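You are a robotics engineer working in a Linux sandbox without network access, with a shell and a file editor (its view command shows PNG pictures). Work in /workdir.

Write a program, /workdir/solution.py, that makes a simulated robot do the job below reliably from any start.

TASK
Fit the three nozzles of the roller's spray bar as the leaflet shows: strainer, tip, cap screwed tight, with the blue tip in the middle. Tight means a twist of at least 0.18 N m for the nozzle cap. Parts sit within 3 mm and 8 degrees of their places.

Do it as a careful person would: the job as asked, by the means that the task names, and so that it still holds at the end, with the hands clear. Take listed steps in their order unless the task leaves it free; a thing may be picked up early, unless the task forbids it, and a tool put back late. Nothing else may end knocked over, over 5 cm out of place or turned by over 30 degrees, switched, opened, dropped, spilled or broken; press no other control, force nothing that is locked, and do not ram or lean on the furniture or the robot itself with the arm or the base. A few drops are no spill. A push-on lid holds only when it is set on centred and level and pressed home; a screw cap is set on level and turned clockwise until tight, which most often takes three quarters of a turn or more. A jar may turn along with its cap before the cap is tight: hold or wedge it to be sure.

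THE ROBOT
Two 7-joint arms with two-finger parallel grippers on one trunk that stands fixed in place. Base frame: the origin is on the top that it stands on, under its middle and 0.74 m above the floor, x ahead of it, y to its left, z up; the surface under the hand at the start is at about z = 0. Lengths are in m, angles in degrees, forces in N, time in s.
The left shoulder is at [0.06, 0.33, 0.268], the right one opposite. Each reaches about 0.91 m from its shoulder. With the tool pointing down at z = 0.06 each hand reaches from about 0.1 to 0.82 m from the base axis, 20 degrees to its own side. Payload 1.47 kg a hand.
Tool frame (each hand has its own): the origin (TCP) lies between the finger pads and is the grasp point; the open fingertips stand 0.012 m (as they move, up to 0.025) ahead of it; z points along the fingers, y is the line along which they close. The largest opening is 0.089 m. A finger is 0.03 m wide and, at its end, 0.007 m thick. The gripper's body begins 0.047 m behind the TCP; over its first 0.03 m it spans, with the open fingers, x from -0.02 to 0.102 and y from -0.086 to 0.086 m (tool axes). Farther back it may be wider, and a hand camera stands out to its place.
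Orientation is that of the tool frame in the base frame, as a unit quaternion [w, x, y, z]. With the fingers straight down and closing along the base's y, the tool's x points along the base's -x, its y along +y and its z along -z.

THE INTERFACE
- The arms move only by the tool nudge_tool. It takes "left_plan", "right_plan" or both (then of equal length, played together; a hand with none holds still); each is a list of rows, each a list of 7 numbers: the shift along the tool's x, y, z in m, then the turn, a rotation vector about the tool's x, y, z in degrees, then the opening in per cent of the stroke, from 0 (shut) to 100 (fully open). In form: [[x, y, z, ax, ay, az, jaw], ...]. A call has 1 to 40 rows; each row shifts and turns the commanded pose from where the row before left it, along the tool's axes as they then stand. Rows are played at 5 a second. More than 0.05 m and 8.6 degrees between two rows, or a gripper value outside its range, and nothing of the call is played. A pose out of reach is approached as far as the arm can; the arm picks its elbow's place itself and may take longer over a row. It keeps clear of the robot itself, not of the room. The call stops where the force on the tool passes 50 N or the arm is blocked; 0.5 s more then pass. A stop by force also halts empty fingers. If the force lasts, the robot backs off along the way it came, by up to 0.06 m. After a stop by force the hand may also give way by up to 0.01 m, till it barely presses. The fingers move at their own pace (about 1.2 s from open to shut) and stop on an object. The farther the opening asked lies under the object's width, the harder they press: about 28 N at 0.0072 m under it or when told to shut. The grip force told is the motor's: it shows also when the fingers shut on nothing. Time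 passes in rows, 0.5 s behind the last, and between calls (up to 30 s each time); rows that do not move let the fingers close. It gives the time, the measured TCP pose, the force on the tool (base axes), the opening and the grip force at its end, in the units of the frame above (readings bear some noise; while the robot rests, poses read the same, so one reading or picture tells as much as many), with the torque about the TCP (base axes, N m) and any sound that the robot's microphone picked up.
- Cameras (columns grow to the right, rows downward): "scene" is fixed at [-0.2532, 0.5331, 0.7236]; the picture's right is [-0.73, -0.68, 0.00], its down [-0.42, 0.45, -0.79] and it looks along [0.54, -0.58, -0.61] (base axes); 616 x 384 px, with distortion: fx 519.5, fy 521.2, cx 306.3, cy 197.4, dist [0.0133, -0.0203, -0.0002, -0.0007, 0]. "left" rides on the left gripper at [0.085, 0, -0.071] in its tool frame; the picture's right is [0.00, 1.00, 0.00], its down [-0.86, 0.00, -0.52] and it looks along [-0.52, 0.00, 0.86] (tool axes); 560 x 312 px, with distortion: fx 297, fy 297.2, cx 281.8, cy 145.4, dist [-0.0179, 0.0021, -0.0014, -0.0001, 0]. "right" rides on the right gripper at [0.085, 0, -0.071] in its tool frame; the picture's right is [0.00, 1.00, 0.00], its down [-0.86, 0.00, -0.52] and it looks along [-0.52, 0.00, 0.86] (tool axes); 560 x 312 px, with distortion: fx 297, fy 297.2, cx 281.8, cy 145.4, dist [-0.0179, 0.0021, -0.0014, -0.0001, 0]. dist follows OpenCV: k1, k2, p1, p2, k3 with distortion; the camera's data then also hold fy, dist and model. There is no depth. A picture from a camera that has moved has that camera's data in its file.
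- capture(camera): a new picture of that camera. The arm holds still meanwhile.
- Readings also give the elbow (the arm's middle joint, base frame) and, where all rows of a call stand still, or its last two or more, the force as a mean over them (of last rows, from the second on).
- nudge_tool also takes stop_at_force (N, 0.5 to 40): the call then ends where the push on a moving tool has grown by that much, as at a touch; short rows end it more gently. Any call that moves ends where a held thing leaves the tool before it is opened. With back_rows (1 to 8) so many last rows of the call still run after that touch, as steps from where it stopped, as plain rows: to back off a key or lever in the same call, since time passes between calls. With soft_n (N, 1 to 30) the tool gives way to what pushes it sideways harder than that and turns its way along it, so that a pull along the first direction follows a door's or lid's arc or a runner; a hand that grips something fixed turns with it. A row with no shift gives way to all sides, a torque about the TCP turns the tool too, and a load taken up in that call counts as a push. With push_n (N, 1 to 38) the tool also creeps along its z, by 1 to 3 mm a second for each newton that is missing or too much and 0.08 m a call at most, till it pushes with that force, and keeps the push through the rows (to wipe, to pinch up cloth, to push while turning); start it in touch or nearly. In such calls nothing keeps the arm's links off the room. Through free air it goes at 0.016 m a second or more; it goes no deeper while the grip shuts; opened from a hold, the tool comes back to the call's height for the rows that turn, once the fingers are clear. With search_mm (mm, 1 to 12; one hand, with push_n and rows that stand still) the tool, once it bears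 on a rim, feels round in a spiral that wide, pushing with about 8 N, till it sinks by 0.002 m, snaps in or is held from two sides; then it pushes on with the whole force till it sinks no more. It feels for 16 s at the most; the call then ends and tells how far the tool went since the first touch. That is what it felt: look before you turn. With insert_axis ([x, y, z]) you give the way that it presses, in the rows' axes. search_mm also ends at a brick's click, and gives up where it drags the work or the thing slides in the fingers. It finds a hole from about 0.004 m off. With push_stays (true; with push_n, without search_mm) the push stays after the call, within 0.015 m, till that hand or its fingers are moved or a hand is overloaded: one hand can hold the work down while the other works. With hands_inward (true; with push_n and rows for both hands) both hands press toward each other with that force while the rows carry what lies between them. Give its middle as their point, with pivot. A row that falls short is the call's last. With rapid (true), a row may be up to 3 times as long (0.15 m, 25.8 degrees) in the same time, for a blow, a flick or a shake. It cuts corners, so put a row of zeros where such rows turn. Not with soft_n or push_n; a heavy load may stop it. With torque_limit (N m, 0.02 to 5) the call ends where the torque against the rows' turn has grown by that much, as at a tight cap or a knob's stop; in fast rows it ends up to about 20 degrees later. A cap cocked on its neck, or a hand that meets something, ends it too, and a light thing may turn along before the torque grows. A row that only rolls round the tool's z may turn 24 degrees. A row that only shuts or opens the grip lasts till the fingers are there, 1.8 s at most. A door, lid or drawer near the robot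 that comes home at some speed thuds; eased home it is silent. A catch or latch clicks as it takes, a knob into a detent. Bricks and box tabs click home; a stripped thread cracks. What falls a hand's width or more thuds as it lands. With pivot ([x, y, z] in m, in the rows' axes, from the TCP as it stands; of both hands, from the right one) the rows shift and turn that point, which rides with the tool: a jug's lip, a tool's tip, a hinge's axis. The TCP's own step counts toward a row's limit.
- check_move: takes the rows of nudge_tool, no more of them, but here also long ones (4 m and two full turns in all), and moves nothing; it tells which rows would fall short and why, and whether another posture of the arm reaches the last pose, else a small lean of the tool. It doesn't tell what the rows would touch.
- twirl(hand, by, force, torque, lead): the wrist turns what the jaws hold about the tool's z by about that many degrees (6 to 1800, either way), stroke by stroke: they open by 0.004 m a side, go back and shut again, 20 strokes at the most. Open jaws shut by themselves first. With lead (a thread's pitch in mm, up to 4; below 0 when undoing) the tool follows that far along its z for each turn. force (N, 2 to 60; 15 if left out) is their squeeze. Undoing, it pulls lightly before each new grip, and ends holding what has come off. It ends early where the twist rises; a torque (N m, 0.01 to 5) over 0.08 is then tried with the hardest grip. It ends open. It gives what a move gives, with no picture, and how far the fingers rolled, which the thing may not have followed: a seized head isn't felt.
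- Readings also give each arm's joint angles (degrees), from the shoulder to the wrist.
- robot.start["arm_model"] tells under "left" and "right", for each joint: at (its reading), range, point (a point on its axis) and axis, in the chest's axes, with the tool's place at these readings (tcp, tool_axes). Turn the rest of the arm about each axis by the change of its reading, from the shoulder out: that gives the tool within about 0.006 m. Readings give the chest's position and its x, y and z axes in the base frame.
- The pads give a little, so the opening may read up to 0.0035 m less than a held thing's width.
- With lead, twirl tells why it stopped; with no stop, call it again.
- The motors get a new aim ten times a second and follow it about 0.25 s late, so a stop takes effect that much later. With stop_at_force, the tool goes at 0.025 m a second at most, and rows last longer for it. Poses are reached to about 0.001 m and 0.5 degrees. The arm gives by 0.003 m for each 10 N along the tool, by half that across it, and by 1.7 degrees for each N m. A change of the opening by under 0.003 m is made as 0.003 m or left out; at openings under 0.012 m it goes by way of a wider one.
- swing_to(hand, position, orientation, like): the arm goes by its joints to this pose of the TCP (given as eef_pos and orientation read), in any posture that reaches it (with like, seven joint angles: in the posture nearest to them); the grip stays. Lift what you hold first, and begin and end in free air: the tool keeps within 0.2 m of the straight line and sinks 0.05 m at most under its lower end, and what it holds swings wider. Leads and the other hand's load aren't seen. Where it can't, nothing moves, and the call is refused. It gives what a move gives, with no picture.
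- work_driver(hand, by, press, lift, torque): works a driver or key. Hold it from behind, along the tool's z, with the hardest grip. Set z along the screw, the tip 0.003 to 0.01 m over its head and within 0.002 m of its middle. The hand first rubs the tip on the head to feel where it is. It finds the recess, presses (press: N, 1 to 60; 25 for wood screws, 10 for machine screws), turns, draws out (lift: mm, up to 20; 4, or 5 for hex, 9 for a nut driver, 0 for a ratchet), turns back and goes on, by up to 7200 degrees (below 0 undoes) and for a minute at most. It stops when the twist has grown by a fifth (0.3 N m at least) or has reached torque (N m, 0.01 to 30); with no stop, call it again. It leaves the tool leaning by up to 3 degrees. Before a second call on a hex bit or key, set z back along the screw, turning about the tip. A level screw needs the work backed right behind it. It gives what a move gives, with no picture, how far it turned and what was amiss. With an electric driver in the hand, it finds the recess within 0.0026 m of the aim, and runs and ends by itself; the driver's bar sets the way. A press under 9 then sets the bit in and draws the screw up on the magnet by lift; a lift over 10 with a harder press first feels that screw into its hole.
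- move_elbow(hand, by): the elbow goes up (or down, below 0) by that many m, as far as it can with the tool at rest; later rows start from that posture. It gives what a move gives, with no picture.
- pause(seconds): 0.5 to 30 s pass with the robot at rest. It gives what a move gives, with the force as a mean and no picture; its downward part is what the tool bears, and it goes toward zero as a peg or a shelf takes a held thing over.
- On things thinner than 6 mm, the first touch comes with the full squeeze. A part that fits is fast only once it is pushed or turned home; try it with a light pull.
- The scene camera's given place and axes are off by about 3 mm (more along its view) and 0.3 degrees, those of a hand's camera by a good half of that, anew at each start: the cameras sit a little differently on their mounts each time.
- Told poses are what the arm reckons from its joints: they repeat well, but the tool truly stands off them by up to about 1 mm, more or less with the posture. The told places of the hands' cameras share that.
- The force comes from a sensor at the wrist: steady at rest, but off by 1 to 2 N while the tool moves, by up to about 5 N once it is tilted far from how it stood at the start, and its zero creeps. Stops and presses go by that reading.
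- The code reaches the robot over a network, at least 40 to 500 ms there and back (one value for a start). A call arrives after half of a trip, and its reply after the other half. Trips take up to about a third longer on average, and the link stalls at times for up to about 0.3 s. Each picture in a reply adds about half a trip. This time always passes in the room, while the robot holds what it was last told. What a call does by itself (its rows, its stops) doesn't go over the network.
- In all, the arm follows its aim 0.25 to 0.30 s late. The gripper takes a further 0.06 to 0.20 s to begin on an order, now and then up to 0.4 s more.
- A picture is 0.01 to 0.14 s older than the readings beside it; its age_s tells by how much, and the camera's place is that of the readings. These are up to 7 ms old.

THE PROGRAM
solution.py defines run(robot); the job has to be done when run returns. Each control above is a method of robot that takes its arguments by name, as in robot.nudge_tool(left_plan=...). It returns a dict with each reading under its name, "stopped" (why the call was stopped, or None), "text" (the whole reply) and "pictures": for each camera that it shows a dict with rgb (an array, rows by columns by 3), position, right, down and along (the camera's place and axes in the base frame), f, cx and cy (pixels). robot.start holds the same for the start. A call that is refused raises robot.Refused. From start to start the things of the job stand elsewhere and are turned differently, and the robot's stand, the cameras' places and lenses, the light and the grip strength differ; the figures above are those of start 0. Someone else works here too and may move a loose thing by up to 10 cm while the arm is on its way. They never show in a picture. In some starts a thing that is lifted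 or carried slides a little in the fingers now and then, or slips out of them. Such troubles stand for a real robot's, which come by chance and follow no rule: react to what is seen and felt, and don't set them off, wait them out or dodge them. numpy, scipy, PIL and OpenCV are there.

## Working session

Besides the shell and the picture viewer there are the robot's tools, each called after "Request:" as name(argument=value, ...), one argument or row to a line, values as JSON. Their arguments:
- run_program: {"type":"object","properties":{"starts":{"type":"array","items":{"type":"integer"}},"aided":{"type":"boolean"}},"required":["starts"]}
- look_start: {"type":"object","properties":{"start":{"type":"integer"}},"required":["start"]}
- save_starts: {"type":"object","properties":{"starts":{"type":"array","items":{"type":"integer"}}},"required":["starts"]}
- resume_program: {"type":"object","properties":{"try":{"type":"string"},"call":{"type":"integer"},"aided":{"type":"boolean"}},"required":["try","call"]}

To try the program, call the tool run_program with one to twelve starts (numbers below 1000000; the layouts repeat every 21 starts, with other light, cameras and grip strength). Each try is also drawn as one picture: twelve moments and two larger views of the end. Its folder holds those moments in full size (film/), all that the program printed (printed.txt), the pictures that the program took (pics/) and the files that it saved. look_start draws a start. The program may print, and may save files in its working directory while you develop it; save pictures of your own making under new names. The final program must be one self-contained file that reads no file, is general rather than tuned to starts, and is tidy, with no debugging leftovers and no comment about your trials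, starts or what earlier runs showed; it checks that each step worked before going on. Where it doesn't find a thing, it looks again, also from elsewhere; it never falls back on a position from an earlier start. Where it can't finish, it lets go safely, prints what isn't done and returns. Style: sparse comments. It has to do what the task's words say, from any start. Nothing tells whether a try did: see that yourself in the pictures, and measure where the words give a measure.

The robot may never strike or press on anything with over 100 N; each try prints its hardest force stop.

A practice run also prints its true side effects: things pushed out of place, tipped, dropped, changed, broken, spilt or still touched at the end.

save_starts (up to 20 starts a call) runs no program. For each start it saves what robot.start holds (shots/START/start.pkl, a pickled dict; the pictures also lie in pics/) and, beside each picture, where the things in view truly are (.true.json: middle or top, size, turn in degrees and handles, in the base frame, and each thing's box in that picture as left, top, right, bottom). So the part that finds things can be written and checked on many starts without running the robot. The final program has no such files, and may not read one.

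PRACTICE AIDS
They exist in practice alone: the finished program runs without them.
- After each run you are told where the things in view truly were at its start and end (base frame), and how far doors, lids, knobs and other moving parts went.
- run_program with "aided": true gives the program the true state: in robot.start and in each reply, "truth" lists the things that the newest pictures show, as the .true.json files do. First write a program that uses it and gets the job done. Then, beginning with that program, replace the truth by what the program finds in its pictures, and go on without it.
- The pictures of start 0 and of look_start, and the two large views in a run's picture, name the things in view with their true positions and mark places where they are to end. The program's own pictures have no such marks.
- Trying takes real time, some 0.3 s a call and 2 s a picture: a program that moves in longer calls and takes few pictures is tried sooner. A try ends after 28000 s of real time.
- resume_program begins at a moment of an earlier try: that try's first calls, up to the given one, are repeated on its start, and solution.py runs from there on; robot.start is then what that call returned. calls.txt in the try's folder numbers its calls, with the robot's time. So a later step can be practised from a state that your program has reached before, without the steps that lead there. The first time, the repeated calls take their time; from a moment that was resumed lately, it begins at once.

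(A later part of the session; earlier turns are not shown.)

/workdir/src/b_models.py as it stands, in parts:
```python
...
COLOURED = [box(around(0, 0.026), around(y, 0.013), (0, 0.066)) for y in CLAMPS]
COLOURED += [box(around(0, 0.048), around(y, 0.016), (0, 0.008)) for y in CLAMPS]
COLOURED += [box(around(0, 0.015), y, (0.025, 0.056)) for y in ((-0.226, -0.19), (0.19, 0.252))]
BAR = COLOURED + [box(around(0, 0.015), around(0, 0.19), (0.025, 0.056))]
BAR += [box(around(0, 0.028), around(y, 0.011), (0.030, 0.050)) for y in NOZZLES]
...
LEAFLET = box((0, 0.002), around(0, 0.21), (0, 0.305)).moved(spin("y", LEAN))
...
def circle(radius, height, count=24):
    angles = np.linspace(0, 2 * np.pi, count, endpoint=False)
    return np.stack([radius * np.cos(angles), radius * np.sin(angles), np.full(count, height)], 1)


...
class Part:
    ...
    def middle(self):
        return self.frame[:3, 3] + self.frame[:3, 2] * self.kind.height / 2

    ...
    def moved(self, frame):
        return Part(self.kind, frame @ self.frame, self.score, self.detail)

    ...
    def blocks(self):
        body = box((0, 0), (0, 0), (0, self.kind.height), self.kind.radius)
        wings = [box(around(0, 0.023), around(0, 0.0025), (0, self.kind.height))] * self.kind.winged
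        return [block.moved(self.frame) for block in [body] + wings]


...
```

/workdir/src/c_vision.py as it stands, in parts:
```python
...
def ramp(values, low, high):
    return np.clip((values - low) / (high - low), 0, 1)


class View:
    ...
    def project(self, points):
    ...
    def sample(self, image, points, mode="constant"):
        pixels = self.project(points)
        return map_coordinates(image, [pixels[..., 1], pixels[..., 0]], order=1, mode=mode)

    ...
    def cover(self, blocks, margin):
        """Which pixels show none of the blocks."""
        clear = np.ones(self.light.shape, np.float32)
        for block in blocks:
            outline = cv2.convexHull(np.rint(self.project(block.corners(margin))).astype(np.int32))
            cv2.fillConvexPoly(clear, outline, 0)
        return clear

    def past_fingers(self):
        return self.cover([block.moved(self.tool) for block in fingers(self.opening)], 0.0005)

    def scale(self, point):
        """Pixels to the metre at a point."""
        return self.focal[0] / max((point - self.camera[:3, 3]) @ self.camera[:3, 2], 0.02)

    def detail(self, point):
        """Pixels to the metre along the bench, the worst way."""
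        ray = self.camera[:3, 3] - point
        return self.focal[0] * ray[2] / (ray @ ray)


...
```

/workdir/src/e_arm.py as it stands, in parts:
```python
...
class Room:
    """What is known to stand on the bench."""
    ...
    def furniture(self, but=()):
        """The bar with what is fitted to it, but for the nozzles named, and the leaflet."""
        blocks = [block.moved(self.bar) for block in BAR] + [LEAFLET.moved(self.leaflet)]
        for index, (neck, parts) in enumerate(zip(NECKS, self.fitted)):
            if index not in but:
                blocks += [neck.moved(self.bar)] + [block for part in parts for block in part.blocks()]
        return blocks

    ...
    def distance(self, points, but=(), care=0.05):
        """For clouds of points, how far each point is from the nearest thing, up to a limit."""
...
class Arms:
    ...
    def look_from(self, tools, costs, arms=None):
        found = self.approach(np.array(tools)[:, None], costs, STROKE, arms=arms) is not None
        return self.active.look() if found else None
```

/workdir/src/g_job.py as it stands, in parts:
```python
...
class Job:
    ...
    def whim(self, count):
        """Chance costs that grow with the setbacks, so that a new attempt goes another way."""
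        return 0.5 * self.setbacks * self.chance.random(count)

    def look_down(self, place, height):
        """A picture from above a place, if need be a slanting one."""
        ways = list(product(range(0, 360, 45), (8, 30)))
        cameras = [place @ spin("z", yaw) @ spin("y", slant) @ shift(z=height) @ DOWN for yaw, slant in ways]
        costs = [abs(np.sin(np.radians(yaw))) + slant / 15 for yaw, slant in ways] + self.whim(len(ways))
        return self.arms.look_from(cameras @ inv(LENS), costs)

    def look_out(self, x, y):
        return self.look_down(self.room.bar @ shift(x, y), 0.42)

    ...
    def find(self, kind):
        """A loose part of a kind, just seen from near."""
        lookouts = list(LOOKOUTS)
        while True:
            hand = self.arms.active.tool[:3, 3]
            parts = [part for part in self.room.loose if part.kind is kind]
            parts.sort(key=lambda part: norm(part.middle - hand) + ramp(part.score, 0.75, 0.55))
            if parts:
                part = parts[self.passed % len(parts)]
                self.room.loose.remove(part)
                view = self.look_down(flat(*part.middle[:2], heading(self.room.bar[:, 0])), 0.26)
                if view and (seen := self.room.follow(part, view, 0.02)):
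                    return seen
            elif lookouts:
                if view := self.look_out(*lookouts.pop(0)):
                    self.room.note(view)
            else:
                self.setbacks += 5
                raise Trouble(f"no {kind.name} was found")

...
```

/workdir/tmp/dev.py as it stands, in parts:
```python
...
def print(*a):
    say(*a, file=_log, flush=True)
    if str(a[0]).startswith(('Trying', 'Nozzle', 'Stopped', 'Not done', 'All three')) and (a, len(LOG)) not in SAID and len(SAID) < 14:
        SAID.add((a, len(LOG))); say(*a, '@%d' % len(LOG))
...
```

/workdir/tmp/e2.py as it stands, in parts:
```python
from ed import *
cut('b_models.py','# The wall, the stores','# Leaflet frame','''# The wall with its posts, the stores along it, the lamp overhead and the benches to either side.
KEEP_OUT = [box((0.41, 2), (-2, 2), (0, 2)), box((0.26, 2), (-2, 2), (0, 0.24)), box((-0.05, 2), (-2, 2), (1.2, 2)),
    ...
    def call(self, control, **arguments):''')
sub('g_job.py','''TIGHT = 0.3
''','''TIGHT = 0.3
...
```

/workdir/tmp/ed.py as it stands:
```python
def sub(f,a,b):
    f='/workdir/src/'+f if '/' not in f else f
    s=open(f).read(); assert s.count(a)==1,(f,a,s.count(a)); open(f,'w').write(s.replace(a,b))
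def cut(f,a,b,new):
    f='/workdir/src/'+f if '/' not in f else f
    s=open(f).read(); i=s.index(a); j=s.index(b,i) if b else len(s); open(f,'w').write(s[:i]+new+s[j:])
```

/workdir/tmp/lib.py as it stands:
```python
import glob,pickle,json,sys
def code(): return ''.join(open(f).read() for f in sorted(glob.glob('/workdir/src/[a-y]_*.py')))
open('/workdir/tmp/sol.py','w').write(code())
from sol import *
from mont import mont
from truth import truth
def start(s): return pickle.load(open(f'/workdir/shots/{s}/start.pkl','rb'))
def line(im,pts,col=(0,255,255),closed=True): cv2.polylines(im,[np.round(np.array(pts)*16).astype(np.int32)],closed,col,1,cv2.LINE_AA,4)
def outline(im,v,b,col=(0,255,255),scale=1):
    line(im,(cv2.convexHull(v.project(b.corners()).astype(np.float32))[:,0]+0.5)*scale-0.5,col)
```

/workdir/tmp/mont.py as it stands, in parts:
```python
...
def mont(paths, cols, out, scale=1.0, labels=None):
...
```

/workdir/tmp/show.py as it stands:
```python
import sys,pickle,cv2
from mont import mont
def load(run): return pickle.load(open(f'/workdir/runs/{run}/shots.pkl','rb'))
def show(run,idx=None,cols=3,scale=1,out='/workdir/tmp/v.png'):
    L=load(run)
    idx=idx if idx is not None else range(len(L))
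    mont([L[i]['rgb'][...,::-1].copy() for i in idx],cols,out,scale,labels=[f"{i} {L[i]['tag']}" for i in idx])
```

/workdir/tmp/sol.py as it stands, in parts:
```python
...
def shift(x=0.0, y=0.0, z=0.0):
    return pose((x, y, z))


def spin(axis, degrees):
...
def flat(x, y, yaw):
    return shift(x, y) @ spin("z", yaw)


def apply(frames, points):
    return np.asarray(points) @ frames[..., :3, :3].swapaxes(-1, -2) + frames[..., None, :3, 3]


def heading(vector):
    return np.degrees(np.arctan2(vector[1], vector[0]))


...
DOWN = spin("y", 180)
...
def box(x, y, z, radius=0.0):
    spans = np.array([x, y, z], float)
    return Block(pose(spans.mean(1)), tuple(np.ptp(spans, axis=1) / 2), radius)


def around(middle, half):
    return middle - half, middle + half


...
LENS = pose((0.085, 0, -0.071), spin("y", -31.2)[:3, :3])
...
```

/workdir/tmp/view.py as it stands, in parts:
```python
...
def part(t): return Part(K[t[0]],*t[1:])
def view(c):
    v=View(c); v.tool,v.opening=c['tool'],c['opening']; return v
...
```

```bash
cd /workdir/tmp; cat dev.py crop.py t19.py t27.py story.py view.py ed.py; ls ../runs | tail -30
```

```text
# ======== development hooks
import pickle, time, traceback
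np.set_printoptions(precision=4, suppress=True, linewidth=200)
LOG = []
say = print
_log = open('log.txt', 'w')
def print(*a):
    say(*a, file=_log, flush=True)
    if str(a[0]).startswith(('Trying', 'Nozzle', 'Stopped', 'Not done', 'All three')) and (a, len(LOG)) not in SAID and len(SAID) < 14:
        SAID.add((a, len(LOG))); say(*a, '@%d' % len(LOG))
SAID = set()
def mm(v): return np.round(np.array(v) * 1e3, 1)
_call = Arm.call
def call(self, control, **k):
    try: r = _call(self, control, **k)
    except Trouble as e:
        print('  !!', self.name, e, k.get('like')); raise
    if control != 'pause':
        o = {a: b for a, b in k.items() if 'plan' not in a and a not in ('hand', 'position', 'orientation', 'like')}
        n = len(k.get(self.name + '_plan', []))
        print('   c%d %5.1f' % (self.robot.n, self.readings['clock']), self.name[0], control[:5], n or '', *o.values(), mm(self.tool[:3, 3]), 'yaw %.1f' % heading(self.tool[:, 0]), 'q', self.joints.round().astype(int), 'w', mm(self.reading('gripper_width')), 'F', self.reading('contact_force'), 'Mz', self.reading('moment')[2], (r or '')[:110], self.readings.get('sound') or '')
        self.readings.pop('sound', None)
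    return r
Arm.call = call
_look = Arm.look
class Tap:
    def __init__(s, robot): s._r = robot; s.last = None; s.n = 0
    def __getattr__(s, k):
        a = getattr(s._r, k)
        if k in ('start', 'Refused'): return a
        def f(**kw):
            s.n += 1; r = a(**kw)
            if k == 'capture': s.last = r
            return r
        return f
def things(t): return [] if t is None else t if isinstance(t, list) else t['things']
def flatpart(p): return (p.kind.name, p.frame, p.score, p.detail)
def look(self):
    v = _look(self); r = self.robot.last
    d = dict(r['pictures'][self.name]); d['position'] = v.camera[:3, 3].copy()
    d.update(tool=v.tool, opening=v.opening, cam=self.name, truth=things(r.get('truth')), bar=self.room.bar, leaflet=self.room.leaflet, tag=traceback.extract_stack()[-2].name,
             load=None if self.load is None else flatpart(self.load), fitted=[[flatpart(p) for p in f] for f in self.room.fitted], loose=[flatpart(p) for p in self.room.loose], call=self.robot.n, fits=[], joints=self.joints)
    LOG.append(d); v.index = len(LOG) - 1; print('   pic', len(LOG) - 1, d['tag'], 'call', self.robot.n)
    return v
Arm.look = look
def tell(view, p):
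    s = '%s %s tilt %.0f yaw %.0f sc %.2f' % (p.kind.name, mm(p.middle), p.tilt, heading(p.frame[:, 0]), p.score)
    T = [t for t in LOG[view.index]['truth'] if p.kind.name.split()[0] in t['name']]
    if T:
        t = min(T, key=lambda t: norm(p.middle - t['centre']))
        s += ' | err(tool) %s tilt %s yaw %s' % (mm((p.middle - t['centre']) @ view.tool[:3, :3]), t['tilt'], t['yaw'])
    return s
_refit = refit
def refit(view, part, leeway, *a, **k):
    p = _refit(view, part, leeway, *a, **k)
    LOG[view.index]['fits'].append((flatpart(part), flatpart(p)))
    print('     refit', tell(view, p), 'moved', mm((p.middle - part.middle) @ view.tool[:3, :3]), '%.1f' % gap(p.frame, part.frame)[1])
    return p
_note = Room.note
def note(self, view):
    before = list(self.loose); _note(self, view)
    for p in self.loose:
        if p not in before and (p.detail > 1100 or p.tilt > 5 or p.score < 0.65): print('     + pic', view.index, tell(view, p), 'det %.0f' % p.detail)
    print('     loose', len(self.loose), 'of', len(self.wanted()))
Room.note = note
def traced(name):
    f = getattr(Job, name)
    def g(self, *a, **k):
        print(' >', name, *[getattr(x, 'name', None) or getattr(x, '__name__', None) or (x.kind.name if isinstance(x, Part) else x if isinstance(x, (int, float)) else '') for x in a])
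        return f(self, *a, **k)
    setattr(Job, name, g)
for n in 'calibrate find pick take put_down set_on inspect stroke leave'.split(): traced(n)
_run = run
def run(robot):
    t = time.process_time()
    try: _run(Tap(robot))
    except Exception: say(traceback.format_exc()[-700:])
    pickle.dump(LOG, open('shots.pkl', 'wb')); print('cpu', time.process_time() - t)
"""crop.py run:pic:key ... -> crops round true things"""
from view import *
ims=[];lab=[];C={}
for a in sys.argv[1:]:
    run,ks,key,*xy=a.split(':'); L=C.setdefault(run,None) or load(run); C[run]=L
    for k in map(int,ks.split(',')):
        c=L[k]; v=view(c)
        T=[t for t in c['truth'] if key in t['name'] and t['centre'][2]<0.04]
        if xy: p=np.array([*map(float,xy[0].split(',')),10])/1e3; t={'tilt':'?'}
        elif not T: continue
        else: t=max(T,key=lambda t:(t['tilt']>20,v.detail(np.array(t['centre'])))); p=np.array(t['centre'])
        S=min(6,200/(0.06*v.scale(p))); im=cv2.resize(v.rgb[...,::-1],None,fx=S,fy=S,interpolation=cv2.INTER_CUBIC)
        ims.append(cv2.getRectSubPix(im,(210,210),tuple((v.project(p)+0.5)*S))); lab.append(f"{run[-2:]}:{k} t{t['tilt']}")
mont(ims,6,'/workdir/tmp/v.png',labels=lab)
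from view import *
import collections, multiprocessing as mp
KINDS={'nozzle strainer':STRAINER,'red spray tip':RED,'blue spray tip':BLUE,'nozzle cap':CAP}
import os; ONLY=os.environ.get('ONLY','')
def job(a):
    run,lo,hi,step=a; L=load(run); res=[]
    for k in range(lo,min(hi,len(L)),step):
        c=L[k]
        if c['tag'] not in('look_from','pick','sight') or 4<=k<16 or c['bar'] is None: continue
        room=Room(L[min(len(L)-1,20)]['bar'],c['leaflet']); room.fitted=[[part(t) for t in f] for f in c['fitted']]
        T=[t for t in c['truth'] if t['name'] in KINDS and t['centre'][2]<0.04]
        w=[k for k in room.wanted() if ONLY in ('nozzle '+k.name)]; room.wanted=lambda: w; v=view(c); room.note(v); clear=v.past_fingers()*v.cover(room.furniture(),0.001)
        for t in T:
            p0=np.array(t['centre']); det=v.detail(p0)
            if ONLY not in t['name'] or KINDS[t['name']] not in room.wanted() or det<600 or v.sample(clear,p0+circle(0.018,0)).mean()<0.9: continue
            ps=[p for p in room.loose if p.kind is KINDS[t['name']] and norm(p.middle-p0)<0.02]
            p=min(ps,key=lambda p:norm(p.middle-p0)) if ps else None
            st='miss' if p is None else 'ok' if abs(p.tilt-t['tilt'])<10 and norm(p.middle-p0)<0.005 else 'as%.0f'%p.tilt
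            h=Patch(v,v.maps[p.kind.colour],clear,p.middle).hollow(p) if p and p.kind.mouth else 0
            res.append((t['name'].split()[-1],min((0,42,83,110,180),key=lambda r:abs(r-t['tilt'])),det>950,st,f'{run[-2:]}:{k}',p.score if p else 0,h,norm((p.middle-p0)[:2])*1e3 if p else 0))
    return res
jobs=[]
for a in sys.argv[1:]:
    run,lo,hi,step=(a.split(':')+['0','999','1'])[:4] if ':' not in a else a.split(':'); lo,hi,step=int(lo),int(hi),int(step); mid=(lo+min(hi,len(load(run))))//2; jobs+=[(run,lo,mid,step),(run,mid,hi,step)]
R=sum(mp.Pool(2).map(job,jobs,1),[]); G=collections.defaultdict(list)
for r in R: G[r[:3]].append(r)
for g in sorted(G):
    rs=G[g]; ok=[r for r in rs if r[3]=='ok']; bad=[r for r in rs if r[3]!='ok']
    print(g,len(ok),'/',len(rs),'sc',np.percentile([r[5] for r in ok] or [0],(3,50)).round(2),'err',np.percentile([r[7] for r in ok] or [0],(50,90,100)).round(1),' '.join(r[4]+r[3] for r in bad[:7]))
from view import *
ims=[];lab=[]
L=load('034_start32'); p=np.array([.276,.015,.009])
for k in (0,64):
    c=L[k]; v=view(c); S=min(6,200/(0.06*v.scale(p)))
    for im in (v.rgb[...,::-1],*[np.dstack([(v.maps[m]*255).astype(np.uint8)]*3) for m in ('yellow','glare')]):
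        ims.append(cv2.getRectSubPix(cv2.resize(im,None,fx=S,fy=S,interpolation=cv2.INTER_CUBIC),(210,210),tuple((v.project(p)+0.5)*S))); lab.append(f'{k}')
    x,y=np.rint(v.project(p)).astype(int); print(v.rgb[y-10,x],v.rgb[y-30,x],np.percentile(v.rgb.max(2)+10.,60))
L=load('034_start25')
for k in (82,83,84,104,105,106):
    c=L[k]; v=view(c); ps=[part(t) for t in L[k+1]['loose']+([L[k+1]['load']] if 0 else []) if t[0]=='cap']
    room=Room(c['bar'],c['leaflet']); room.fitted=[[part(t) for t in f] for f in c['fitted']]; room.note(v); ps=[q for q in room.loose if q.kind is CAP]
    T=[t for t in c['truth'] if 'cap' in t['name'] and t['centre'][2]<.04]
    print(k,c['tag'],[((q.middle*1e3).round(),round(q.tilt),round(heading(q.frame[:,2])),round(q.score,2)) for q in ps],[(t['centre'],t['tilt'],t['yaw']) for t in T])
    if ps: ims.append(cv2.resize(overlay(c,ps[:1],3,(300,300)),(210,210))); lab.append(str(k))
mont(ims,6,'/workdir/tmp/v.png',labels=lab)
import re,sys
run=sys.argv[1]; a=int(sys.argv[2]) if len(sys.argv)>2 else 0; b=int(sys.argv[3]) if len(sys.argv)>3 else 9999
L=open(f'/workdir/runs/{run}/log.txt').read().split('\n'); pic=0; out=''; seen={}; 
for i,l in enumerate(L):
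    m=re.match(r'\s+pic (\d+) ',l)
    if m: pic=int(m.group(1))
    m=re.match(r'\s+\+ pic (\d+) (.*?) \[(.*?)\] tilt (\d+) yaw (\S+) sc (\S+)(?: \| err\(tool\) \[(.*?)\] tilt (\d+))?',l)
    if m and int(m.group(1))>=pic-1: seen.setdefault(m.group(2),[]).append(m)
    if not a<=pic<=b: continue
    m=re.match(r' > take (\w+) (.*?) *$',l)
    if m:
        c=re.search(r'\[(.*?)\]',L[i+1].split('nudge')[-1]); p=[float(x) for x in c.group(1).split()] if c else [0,0,0]
        ms=[x for x in seen.get(m.group(2),[]) if int(x.group(1))>=pic-1]
        s=''
        if ms:
            x=min(ms[::-1],key=lambda x:(-int(x.group(1)),sum((float(u)-v)**2 for u,v in zip(x.group(3).split()[:2],p))))
            e=x.group(7) and sum(float(u)**2 for u in x.group(7).split())**.5
            s='%s t%s/%s e%.0f sc%s'%([round(float(u)) for u in x.group(3).split()[:2]],x.group(4),x.group(8),e or 0,x.group(6))
        w=[re.search(r' w (\S+)',k).group(1) for k in L[i+1:i+4] if ' nudge 1 ' in k][:1]
        out+='\n@%d %s %s %s %s w%s'%(pic,m.group(1)[0].upper(),m.group(2),mode,s,*(w or ['?']))
    if l.startswith(' > pick'): mode='fit' if 'fitting' in l else 'shift'
    if l.startswith(' > put_down'): out+=' put'
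    if l.startswith(' > set_on'): out+=' set'
    if l.startswith(' > stroke'): out+=' s'
    if l.startswith(' > inspect'): out+=' INSP'
    if l.startswith(' DROP'): out+=' DROP'
    if 'left the tool' in l and l.startswith('   c'): out+=' SLIP'
    if l.startswith(('Trying','Not done','All three')): out+=' !'+l.replace('Trying again: ','').replace('the ','')[:44]
print(out)
from lib import *
from show import load
import sys
K={k.name:k for k in (STRAINER,RED,BLUE,CAP)}
def part(t): return Part(K[t[0]],*t[1:])
def view(c):
    v=View(c); v.tool,v.opening=c['tool'],c['opening']; return v
def overlay(c,parts,S=3,size=(420,330),centre=None,mask=False):
    v=view(c); im=cv2.resize(v.rgb[...,::-1],None,fx=S,fy=S,interpolation=cv2.INTER_CUBIC)
    if mask and parts:
        m=cv2.resize(v.maps[parts[0].kind.colour],None,fx=S,fy=S); im=np.dstack([(m*255).astype(np.uint8)]*3)
    for b in fingers(v.opening): outline(im,v,b.moved(v.tool),(255,128,0),S)
    for p in parts:
        for pts,sh in p.kind.pieces:
            line(im,(cv2.convexHull(v.project(apply(p.frame,pts)).astype(np.float32))[:,0]+0.5)*S-0.5,(255,0,255))
    if size is None: return im
    return cv2.getRectSubPix(im,size,tuple((v.project(parts[0].middle) if centre is None else np.array(centre))*S))
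if __name__=='__main__':
    L=load(sys.argv[1]); ims=[]; lab=[]
    for a in sys.argv[2:]:
        k=int(a.rstrip('mf')); c=L[k]; lab.append(f"{k} {c['tag']}")
        if a.endswith('f') or not c['fits']:
            nxt=L[min(k+1,len(L)-1)]; ims.append(cv2.resize(overlay(c,[part(t) for t in nxt['loose']],1,None),(560,312)))
        else: ims.append(overlay(c,[part(c['fits'][-1][1])],mask=a.endswith('m')))
    mont(ims,3,'/workdir/tmp/v.png',labels=lab)
def sub(f,a,b):
    f='/workdir/src/'+f if '/' not in f else f
    s=open(f).read(); assert s.count(a)==1,(f,a,s.count(a)); open(f,'w').write(s.replace(a,b))
def cut(f,a,b,new):
    f='/workdir/src/'+f if '/' not in f else f
    s=open(f).read(); i=s.index(a); j=s.index(b,i) if b else len(s); open(f,'w').write(s[:i]+new+s[j:])
028_start1
028_start16
028_start20
029_start3
030_start3
030_start4
031_start4
032_start5
033_start5
033_start9
034_start22
034_start24
034_start25
034_start26
034_start27
034_start28
034_start30
034_start31
034_start32
034_start34
034_start35
034_start36
035_start29
035_start37
035_start38
035_start40
035_start41
035_start46
035_start53
035_start56
```

```bash
cd /workdir/tmp; python story.py 035_start40; cat > t29.py <<'E'
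from view import *
L=load('035_start40'); p=np.array([.55,-.336,.01])
ks=[]
for k,c in enumerate(L):
    v=view(c); px=v.project(p)
    if 0<px[0]<560 and 0<px[1]<312 and (p-v.camera[:3,3])@v.camera[:3,2]>0: ks.append((k,c['tag'],round(v.detail(p)),px.round().tolist()))
print(len(L)); print(ks)
print(apply(inv(L[30]['bar']),[p]), apply(inv(L[30]['leaflet']),[p]))
print([ (t['name'],t['centre']) for t in L[0]['truth']])
E
python t29.py
```

```text
@17 R strainer fit [424, -292] t0/0 e2 sc0.81 w20.9 set
@21 R strainer fit [330, -250] t0/0 e1 sc0.84 w20.9 set
@25 L strainer fit [71, -158] t0/0 e1 sc0.84 w20.9 set
@30 R red tip shift [243, -411] t0/0 e1 sc0.91 w12.8 put
@33 R red tip fit [379, -551] t0/0 e1 sc0.94 w12.8 set
@37 L blue tip fit [282, -188] t0/0 e1 sc0.94 w12.8 set !no red tip was found. !no red tip was found.
@71 R cap fit [354, -457] t0/0 e1 sc0.90 w32.8 set s s s s s s s
@82 L cap fit [349, -328] t0/0 e1 sc0.93 w32.8 set s s s s s s s !no red tip was found. !no red tip was found. !Not done: nozzle 3 lacks its red tip, cap.
122
[(0, 'look_from', 659, [324.0, 99.0]), (4, 'look_from', 560, [304.0, 250.0]), (9, 'look_from', 759, [306.0, 203.0]), (10, 'look_from', 561, [303.0, 249.0]), (15, 'look_from', 450, [127.0, 29.0]), (16, 'look_from', 869, [417.0, 80.0]), (18, 'load_has_slid', 1026, [414.0, 10.0]), (19, 'set_on', 1099, [428.0, 12.0]), (20, 'look_from', 657, [14.0, 258.0]), (38, 'load_has_slid', 595, [17.0, 111.0]), (39, 'set_on', 594, [17.0, 111.0]), (40, 'look_from', 1170, [280.0, 144.0]), (41, 'look_from', 660, [321.0, 101.0]), (46, 'look_from', 448, [128.0, 28.0]), (47, 'look_from', 1172, [280.0, 144.0]), (48, 'look_from', 541, [110.0, 252.0]), (49, 'look_from', 665, [189.0, 171.0]), (50, 'look_from', 1171, [280.0, 144.0]), (51, 'look_from', 558, [445.0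, 173.0]), (56, 'look_from', 687, [220.0, 147.0]), (62, 'look_from', 538, [110.0, 251.0]), (63, 'look_from', 666, [191.0, 172.0]), (64, 'look_from', 1172, [280.0, 144.0]), (65, 'look_from', 584, [140.0, 244.0]), (72, 'load_has_slid', 784, [360.0, 176.0]), (73, 'set_on', 792, [368.0, 178.0]), (80, 'stroke', 882, [409.0, 127.0]), (82, 'sight', 538, [49.0, 231.0]), (83, 'load_has_slid', 507, [100.0, 213.0]), (84, 'set_on', 507, [101.0, 213.0]), (85, 'stroke', 506, [94.0, 214.0]), (86, 'stroke', 506, [96.0, 213.0]), (87, 'stroke', 505, [97.0, 214.0]), (88, 'stroke', 507, [95.0, 212.0]), (89, 'stroke', 504, [98.0, 215.0]), (90, 'stroke', 510, [100.0, 214.0]), (92, 'look_from', 660, [320.0, 100.0]), (97, 'look_from', 447, [127.0, 28.0]), (98, 'look_from', 1167, [280.0, 144.0]), (99, 'look_from', 542, [111.0, 252.0]), (100, 'look_from', 664, [189.0, 170.0]), (101, 'look_from', 1171, [279.0, 142.0]), (102, 'look_from', 559, [444.0, 173.0]), (107, 'look_from', 687, [220.0, 148.0]), (113, 'look_from', 539, [112.0, 250.0]), (114, 'look_from', 700, [234.0, 230.0]), (115, 'look_from', 1172, [279.0, 143.0]), (121, 'look_from', 529, [440.0, 107.0])]
[[ 0.02215397 -0.22681888  0.01      ]] [[-0.04957547 -0.19647029  0.01      ]]
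[('nozzle strainer', [0.071, -0.157, 0.016]), ('red spray tip', [0.244, -0.411, 0.011]), ('nozzle strainer', [0.331, -0.249, 0.016]), ('blue spray tip', [0.282, -0.187, 0.011]), ('nozzle strainer', [0.425, -0.293, 0.016]), ('red spray tip', [0.55, -0.336, 0.011]), ('nozzle cap', [0.355, -0.458, 0.009]), ('nozzle cap', [0.137, -0.005, 0.009]), ('nozzle cap', [0.348, -0.327, 0.009]), ('spray bar leaflet', [0.505, -0.096, 0.133])]
```

```bash
cd /workdir/tmp; python view.py 035_start40 40f 47f 50f 0f 49f 56f
```

```text
(no output)
```

View /workdir/tmp/v.png

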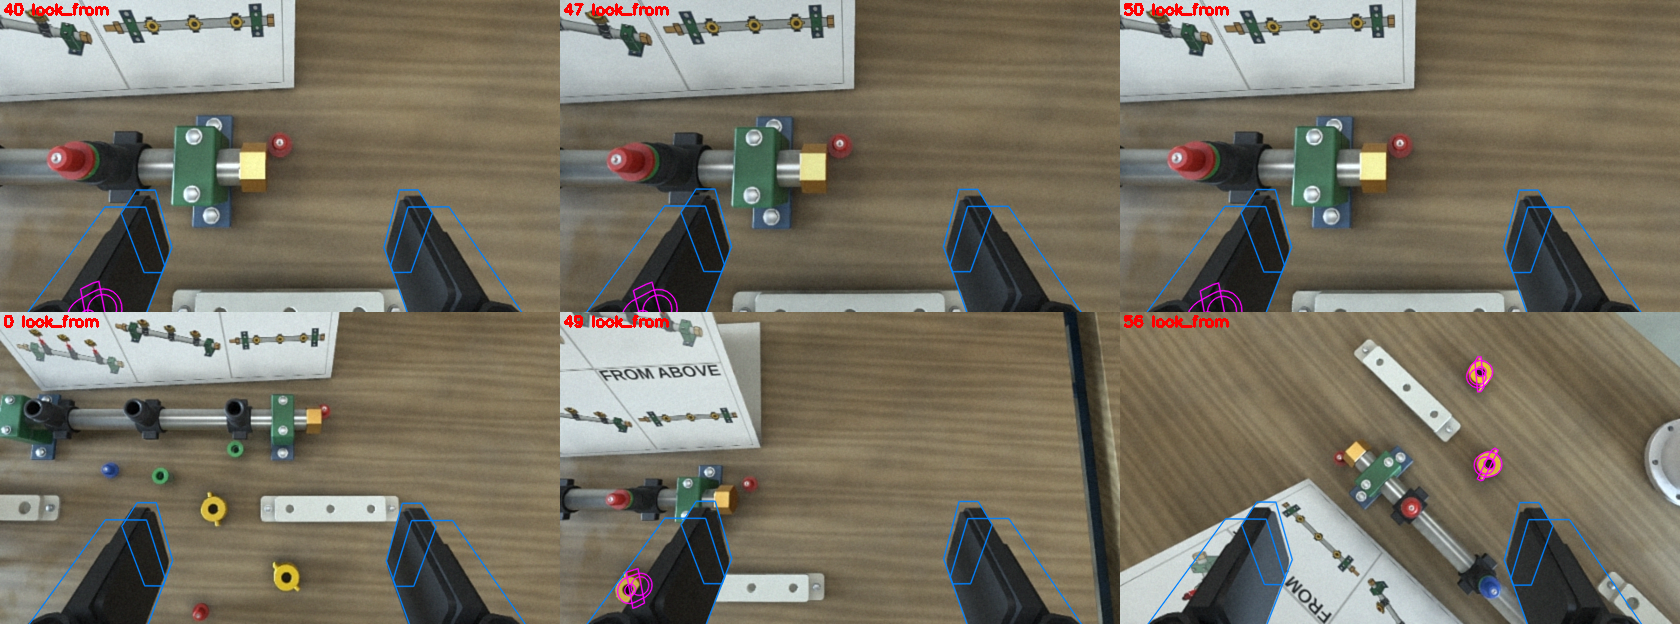

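```bash
cd /workdir/tmp; cat > t29.py <<'E'
from view import *
L=load('035_start40'); p=np.array([.55,-.336,.01])
ims=[];lab=[]
for k in (40,49,0):
    c=L[k]; v=view(c); room=Room(L[30]['bar'],c['leaflet'] if c['leaflet'] is not None else L[30]['leaflet']); room.fitted=[[part(t) for t in f] for f in c['fitted']]
    coloured = [block.moved(room.bar) for block in COLOURED] + [LEAFLET.moved(room.leaflet)]
    plain=v.cover(coloured,0.003)
    S=min(6,200/(0.09*v.scale(p)))
    g=lambda m: np.dstack([(m*255).astype(np.uint8)]*3)
    for im in (v.rgb[...,::-1],(v.rgb[...,::-1]*(0.5+0.5*plain[...,None])).astype(np.uint8),g(v.maps['red']),g(v.maps['yellow']),g(v.maps['green']),g(v.maps['blue'])):
        ims.append(cv2.getRectSubPix(cv2.resize(im,None,fx=S,fy=S,interpolation=cv2.INTER_CUBIC),(210,210),tuple((v.project(p)+0.5)*S))); lab.append(f'{k}')
mont(ims,6,'/workdir/tmp/v.png',labels=lab)
E
python t29.py
```

```text
(no output)
```

View /workdir/tmp/v.png

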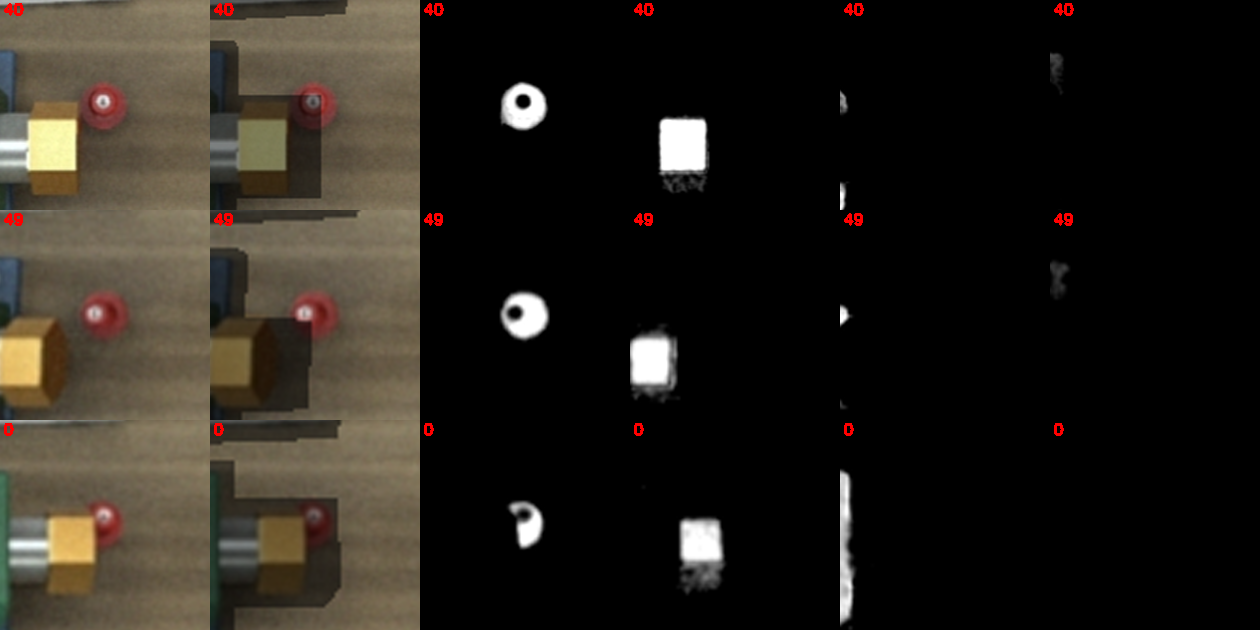

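```bash
cd /workdir/tmp; cat > t30.py <<'E'
from view import *
ims=[];lab=[]
for run in ('035_start40','035_start41','035_start37','035_start56','034_start22','034_start28'):
    L=load(run); bar=L[30]['bar']
    for y0 in (-0.205,0.215):
        P=apply(bar,[(0,y0,0.04)])[0]; best=[]
        for k,c in enumerate(L):
            if k<16 and not k<4: continue
            v=view(c); px=v.project(P)
            if 60<px[0]<500 and 50<px[1]<260 and (P-v.camera[:3,3])@v.camera[:3,2]>0 and v.sample(v.past_fingers(),P+circle(0.03,0)).mean()>0.95: best.append((v.detail(P),k))
        k=max(best)[1]; c=L[k]; v=view(c)
        # rectify on level z=0.054 and z=0.04
        xs=np.arange(0.04,-0.04,-0.0003); ys=np.arange(y0+0.06,y0-0.06,-0.0003)
        G=apply(bar,np.stack(np.broadcast_arrays(xs[:,None],ys,0.052),-1))
        im=np.dstack([v.sample(v.rgb[...,i].astype(float),G) for i in (2,1,0)]).astype(np.uint8).copy()
        for y in np.arange(-0.26,0.27,0.01):
            j=int(round((ys[0]-y)/0.0003))
            if 0<=j<len(ys): cv2.line(im,(j,200),(j,266),(255,255,0),1); cv2.putText(im,'%d'%round(abs(y)*100),(j-8,196),0,0.35,(255,255,255))
        for x in (-0.015,0.015): i=int(round((xs[0]-x)/0.0003)); cv2.line(im,(0,i),(400,i),(255,0,255),1)
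        cam=apply(inv(bar),[v.camera[:3,3]])[0]
        ims.append(im); lab.append(f'{run[-2:]}:{k} {(cam*1e3).round().astype(int)}')
mont(ims,4,'/workdir/tmp/v.png',labels=lab)
E
python t30.py
```

```text
(no output)
```

View /workdir/tmp/v.png

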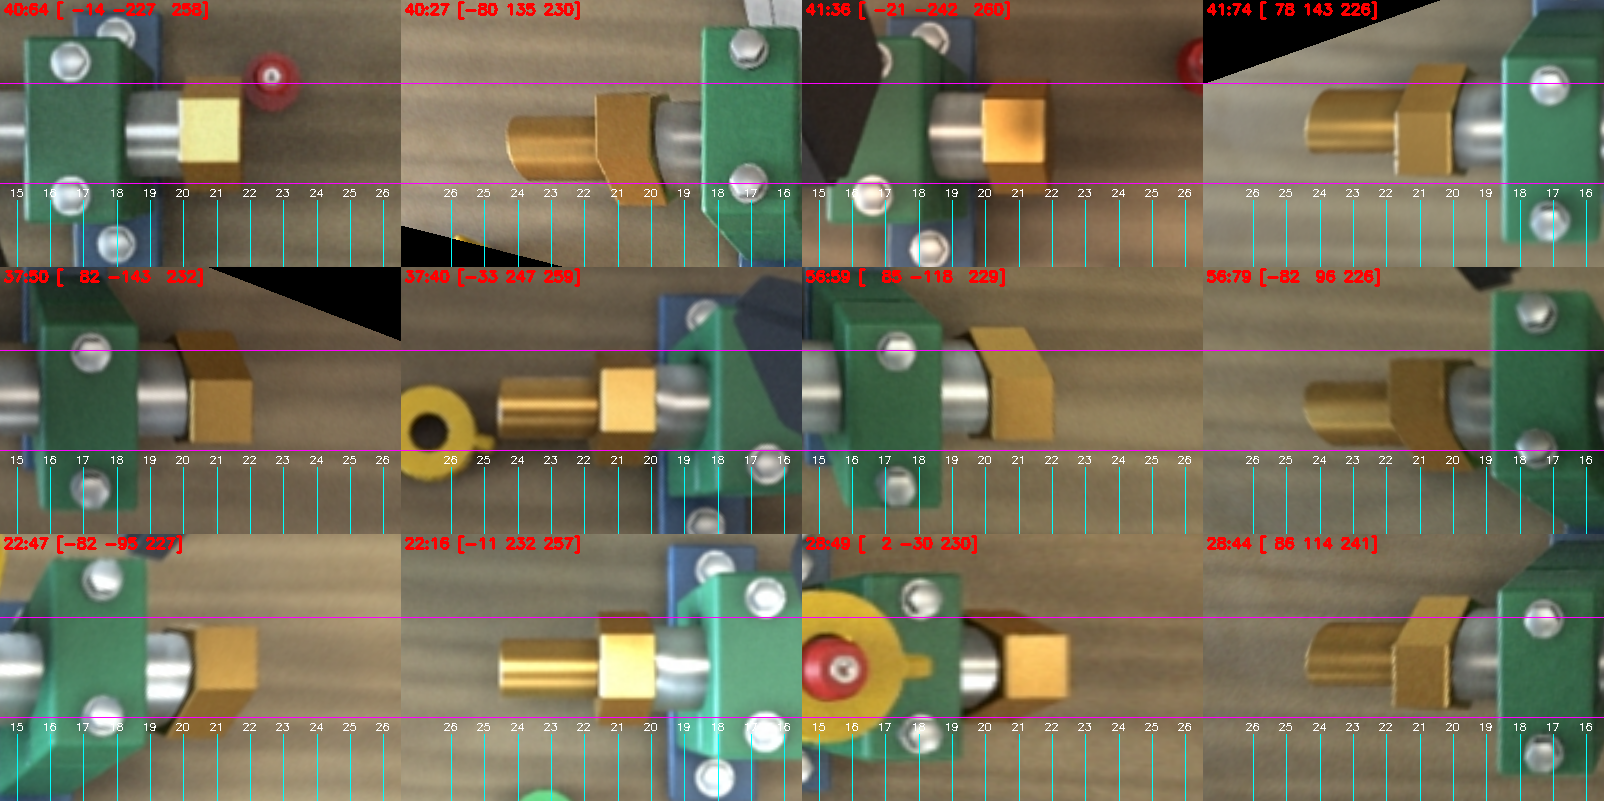

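```bash
cd /workdir/tmp; python - <<'E'
from ed import *
sub('b_models.py','''COLOURED += [box(around(0, 0.015), y, (0.025, 0.056)) for y in ((-0.226, -0.19), (0.19, 0.252))]
BAR = COLOURED + [box(around(0, 0.015), around(0, 0.19), (0.025, 0.056))]''','''COLOURED += [box(around(0, 0.017), y, (0.025, 0.056)) for y in ((-0.218, -0.2), (0.2, 0.216))]
COLOURED += [box(around(0, 0.01), (0.216, 0.246), (0.03, 0.05))]
BAR = COLOURED + [box(around(0, 0.015), around(0, 0.2), (0.025, 0.056))]''')
cut('g_job.py','    def look_down(self, place, height):','    def look_out(','''    def look_down(self, place, height, past=()):
        """A picture from above a place, slanting if need be to reach it or to see past some blocks."""
        ways = list(product(range(0, 360, 45), (8, 30)))
        slopes = np.array([place @ spin("z", yaw) @ spin("y", slant) for yaw, slant in ways])
        costs = [abs(np.sin(np.radians(yaw))) + slant / 15 for yaw, slant in ways] + self.whim(len(ways))
        if past:
            sights = apply(slopes, list(product([0], [0], np.arange(0.03, 0.12, 0.01))))
            costs += 5 * ramp(np.min([block.distance(sights) for block in past], axis=(0, 2)), 0.02, 0.005)
        return self.arms.look_from(slopes @ shift(z=height) @ DOWN @ inv(LENS), costs)

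''')
sub('g_job.py','''                view = self.look_down(flat(*part.middle[:2], heading(self.room.bar[:, 0])), 0.26)
''','''                view = self.look_down(flat(*part.middle[:2], heading(self.room.bar[:, 0])), 0.26, self.room.furniture())
''')
E
awk 'length>120' ../src/*.py; cat lib.py; ./build.sh; ONLY=tip python t19.py 035_start40:0:70:1
```

```text
import glob,pickle,json,sys
def code(): return ''.join(open(f).read() for f in sorted(glob.glob('/workdir/src/[a-y]_*.py')))
open('/workdir/tmp/sol.py','w').write(code())
from sol import *
from mont import mont
from truth import truth
def start(s): return pickle.load(open(f'/workdir/shots/{s}/start.pkl','rb'))
def line(im,pts,col=(0,255,255),closed=True): cv2.polylines(im,[np.round(np.array(pts)*16).astype(np.int32)],closed,col,1,cv2.LINE_AA,4)
def outline(im,v,b,col=(0,255,255),scale=1):
    line(im,(cv2.convexHull(v.project(b.corners()).astype(np.float32))[:,0]+0.5)*scale-0.5,col)
1612 solution.py
('tip', 0, np.False_) 3 / 3 sc [0.87 0.92] err [2.  3.3 3.7] 
('tip', 0, np.True_) 8 / 8 sc [0.9  0.95] err [1.  1.8 1.8] 
```

Request:
run_program(
  starts=[40,42,44,54,60,61],
  aided=true,
)

```text
start 40: the program ran to its end; ended at 1334 s after 647 calls; force stops 0; side effects: none; picture: runs/036_start40/film.png
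truly, at the start (base frame, m): nozzle strainer middle [0.071, -0.157, 0.016], turned 141.0 degrees; red spray tip middle [0.244, -0.411, 0.011], turned -49.0 degrees; nozzle strainer middle [0.331, -0.249, 0.016], turned -136.0 degrees; blue spray tip middle [0.282, -0.187, 0.011], turned -120.0 degrees; nozzle strainer middle [0.425, -0.293, 0.016], turned -30.0 degrees; red spray tip middle [0.55, -0.336, 0.011], turned -123.0 degrees; nozzle cap middle [0.355, -0.458, 0.009], turned 91.0 degrees; nozzle cap middle [0.137, -0.005, 0.009], turned -4.0 degrees; nozzle cap middle [0.348, -0.327, 0.009], turned -119.0 degrees; spray bar leaflet middle [0.505, -0.096, 0.133], turned -42.0 degrees
truly, at the end (base frame, m): red spray tip middle [0.456, -0.272, 0.1], turned -65.0 degrees; blue spray tip middle [0.374, -0.191, 0.1], turned -136.0 degrees; red spray tip middle [0.293, -0.11, 0.1], turned -106.0 degrees; nozzle cap middle [0.293, -0.11, 0.092], turned -142.0 degrees; nozzle cap middle [0.456, -0.272, 0.092], turned -65.0 degrees; nozzle cap middle [0.375, -0.191, 0.092], turned -55.0 degrees; spray bar leaflet middle [0.505, -0.096, 0.133], turned -42.0 degrees
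Trying again: the red tip was not gripped as meant. @34
All three nozzles are fitted and tight. @87

start 42: the program ran to its end; ended at 1055 s after 520 calls; force stops 0; side effects: none; picture: runs/036_start42/film.png
truly, at the start (base frame, m): nozzle strainer middle [0.256, 0.1, 0.016], turned -150.0 degrees; red spray tip middle [0.071, -0.175, 0.011], turned -18.0 degrees; nozzle strainer middle [0.222, -0.09, 0.016], turned -124.0 degrees; blue spray tip middle [0.231, 0.029, 0.011], turned 2.0 degrees; nozzle strainer middle [0.099, 0.126, 0.016], turned -104.0 degrees; red spray tip middle [0.378, -0.306, 0.011], turned -60.0 degrees; nozzle cap middle [0.383, 0.049, 0.009], turned -75.0 degrees; nozzle cap middle [0.289, -0.013, 0.009], turned 100.0 degrees; nozzle cap middle [0.158, -0.085, 0.009], turned 57.0 degrees; spray bar leaflet middle [0.551, 0.056, 0.133], turned -93.0 degrees; hose clips box middle [0.665, 0.47, 0.045], turned -84.0 degrees
truly, at the end (base frame, m): red spray tip middle [0.33, -0.115, 0.1], turned -2.0 degrees; blue spray tip middle [0.33, 0.0, 0.1], turned 17.0 degrees; red spray tip middle [0.33, 0.115, 0.1], turned -60.0 degrees; nozzle cap middle [0.33, -0.115, 0.092], turned -116.0 degrees; nozzle cap middle [0.33, 0.0, 0.092], turned 97.0 degrees; nozzle cap middle [0.33, 0.115, 0.092], turned 126.0 degrees; spray bar leaflet middle [0.551, 0.056, 0.133], turned -93.0 degrees
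All three nozzles are fitted and tight. @82

start 44: the program ran to its end; ended at 1058 s after 484 calls; force stops 0; side effects: none; picture: runs/036_start44/film.png
truly, at the start (base frame, m): nozzle strainer middle [0.227, 0.101, 0.02], turned -30.0 degrees; red spray tip middle [0.152, -0.278, 0.011], turned 63.0 degrees; nozzle strainer middle [0.14, 0.026, 0.016], turned -42.0 degrees; blue spray tip middle [0.298, -0.318, 0.011], turned -78.0 degrees; nozzle strainer middle [0.168, -0.124, 0.016], turned -150.0 degrees; red spray tip middle [0.267, -0.407, 0.011], turned 50.0 degrees; nozzle cap middle [0.303, 0.2, 0.009], turned -89.0 degrees; nozzle cap middle [0.281, -0.032, 0.009], turned -44.0 degrees; nozzle cap middle [0.253, -0.155, 0.009], turned -74.0 degrees; spray bar leaflet middle [0.525, -0.116, 0.133], turned -80.0 degrees
truly, at the end (base frame, m): red spray tip middle [0.329, -0.165, 0.1], turned 106.0 degrees; blue spray tip middle [0.33, -0.05, 0.1], turned -71.0 degrees; red spray tip middle [0.33, 0.065, 0.1], turned 65.0 degrees; nozzle cap middle [0.33, 0.065, 0.092], turned -87.0 degrees; nozzle cap middle [0.33, -0.165, 0.092], turned -53.0 degrees; nozzle cap middle [0.33, -0.05, 0.092], turned -70.0 degrees; spray bar leaflet middle [0.525, -0.116, 0.133], turned -80.0 degrees
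All three nozzles are fitted and tight. @79

start 54: the program ran to its end; ended at 1111 s after 536 calls; force stops 0; side effects: none; picture: runs/036_start54/film.png
truly, at the start (base frame, m): nozzle strainer middle [0.204, 0.229, 0.02], turned -136.0 degrees; red spray tip middle [0.185, -0.162, 0.011], turned 8.0 degrees; nozzle strainer middle [0.237, -0.13, 0.016], turned 61.0 degrees; blue spray tip middle [0.148, -0.094, 0.011], turned 28.0 degrees; nozzle strainer middle [0.222, -0.007, 0.016], turned -149.0 degrees; red spray tip middle [0.19, -0.416, 0.011], turned 61.0 degrees; nozzle cap middle [0.143, 0.16, 0.009], turned 81.0 degrees; nozzle cap middle [0.294, 0.177, 0.009], turned -7.0 degrees; nozzle cap middle [0.095, 0.017, 0.009], turned -105.0 degrees; spray bar leaflet middle [0.533, -0.138, 0.133], turned -72.0 degrees; hose clips box middle [0.665, 0.37, 0.045], turned -84.0 degrees
truly, at the end (base frame, m): red spray tip middle [0.33, -0.215, 0.1], turned 21.0 degrees; blue spray tip middle [0.33, -0.1, 0.099], turned 64.0 degrees; red spray tip middle [0.33, 0.015, 0.1], turned 150.0 degrees; nozzle cap middle [0.33, 0.015, 0.092], turned 41.0 degrees; nozzle cap middle [0.33, -0.215, 0.092], turned -102.0 degrees; nozzle cap middle [0.33, -0.1, 0.092], turned -68.0 degrees; spray bar leaflet middle [0.533, -0.138, 0.133], turned -72.0 degrees
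All three nozzles are fitted and tight. @81

start 60: the program ran to its end; ended at 13 s after 7 calls; force stops 0; side effects: none; picture: runs/036_start60/film.png
truly, at the start (base frame, m): nozzle strainer middle [0.294, 0.346, 0.016], turned -144.0 degrees; nozzle strainer middle [0.331, 0.229, 0.016], turned 46.0 degrees; nozzle strainer middle [0.137, 0.015, 0.016], turned 4.0 degrees; nozzle cap middle [0.128, -0.051, 0.009], turned 140.0 degrees; nozzle cap middle [0.017, 0.115, 0.009], turned 156.0 degrees; nozzle cap middle [0.147, 0.096, 0.009], turned -143.0 degrees; spray bar leaflet middle [0.482, -0.059, 0.133], turned -92.0 degrees; hose clips box middle [0.665, 0.42, 0.045], turned -84.0 degrees
truly, at the end (base frame, m): nozzle strainer middle [0.294, 0.346, 0.016], turned -144.0 degrees; nozzle strainer middle [0.331, 0.229, 0.016], turned 46.0 degrees; nozzle strainer middle [0.137, 0.015, 0.016], turned 4.0 degrees; nozzle cap middle [0.128, -0.051, 0.009], turned 140.0 degrees; nozzle cap middle [0.017, 0.115, 0.009], turned 156.0 degrees; nozzle cap middle [0.147, 0.096, 0.009], turned -143.0 degrees; spray bar leaflet middle [0.482, -0.059, 0.133], turned -92.0 degrees
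Trying again: the right hand did not get to its place: it fell short. @0
Trying again: the left hand did not get to its place: it fell short. @0
Not done: nozzle 1 lacks its strainer, red tip, cap; nozzle 2 lacks its strainer, blue tip, cap; nozzle 3 lacks its strainer, red tip, cap. @0

start 61: the program ran to its end; ended at 1222 s after 530 calls; force stops 0; side effects: none; picture: runs/036_start61/film.png
truly, at the start (base frame, m): nozzle strainer middle [0.071, -0.157, 0.016], turned 141.0 degrees; red spray tip middle [0.244, -0.411, 0.011], turned -49.0 degrees; nozzle strainer middle [0.331, -0.249, 0.016], turned -136.0 degrees; blue spray tip middle [0.282, -0.187, 0.011], turned -120.0 degrees; nozzle strainer middle [0.425, -0.293, 0.016], turned -30.0 degrees; red spray tip middle [0.55, -0.336, 0.011], turned -123.0 degrees; nozzle cap middle [0.355, -0.458, 0.009], turned 91.0 degrees; nozzle cap middle [0.137, -0.005, 0.009], turned -4.0 degrees; nozzle cap middle [0.348, -0.327, 0.009], turned -119.0 degrees; spray bar leaflet middle [0.505, -0.096, 0.133], turned -42.0 degrees
truly, at the end (base frame, m): red spray tip middle [0.457, -0.272, 0.1], turned -30.0 degrees; blue spray tip middle [0.375, -0.19, 0.1], turned -120.0 degrees; red spray tip middle [0.293, -0.11, 0.1], turned -108.0 degrees; nozzle cap middle [0.375, -0.191, 0.092], turned 156.0 degrees; nozzle cap middle [0.456, -0.272, 0.092], turned -10.0 degrees; nozzle cap middle [0.293, -0.11, 0.092], turned -53.0 degrees; spray bar leaflet middle [0.505, -0.096, 0.133], turned -42.0 degrees
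All three nozzles are fitted and tight. @76
```

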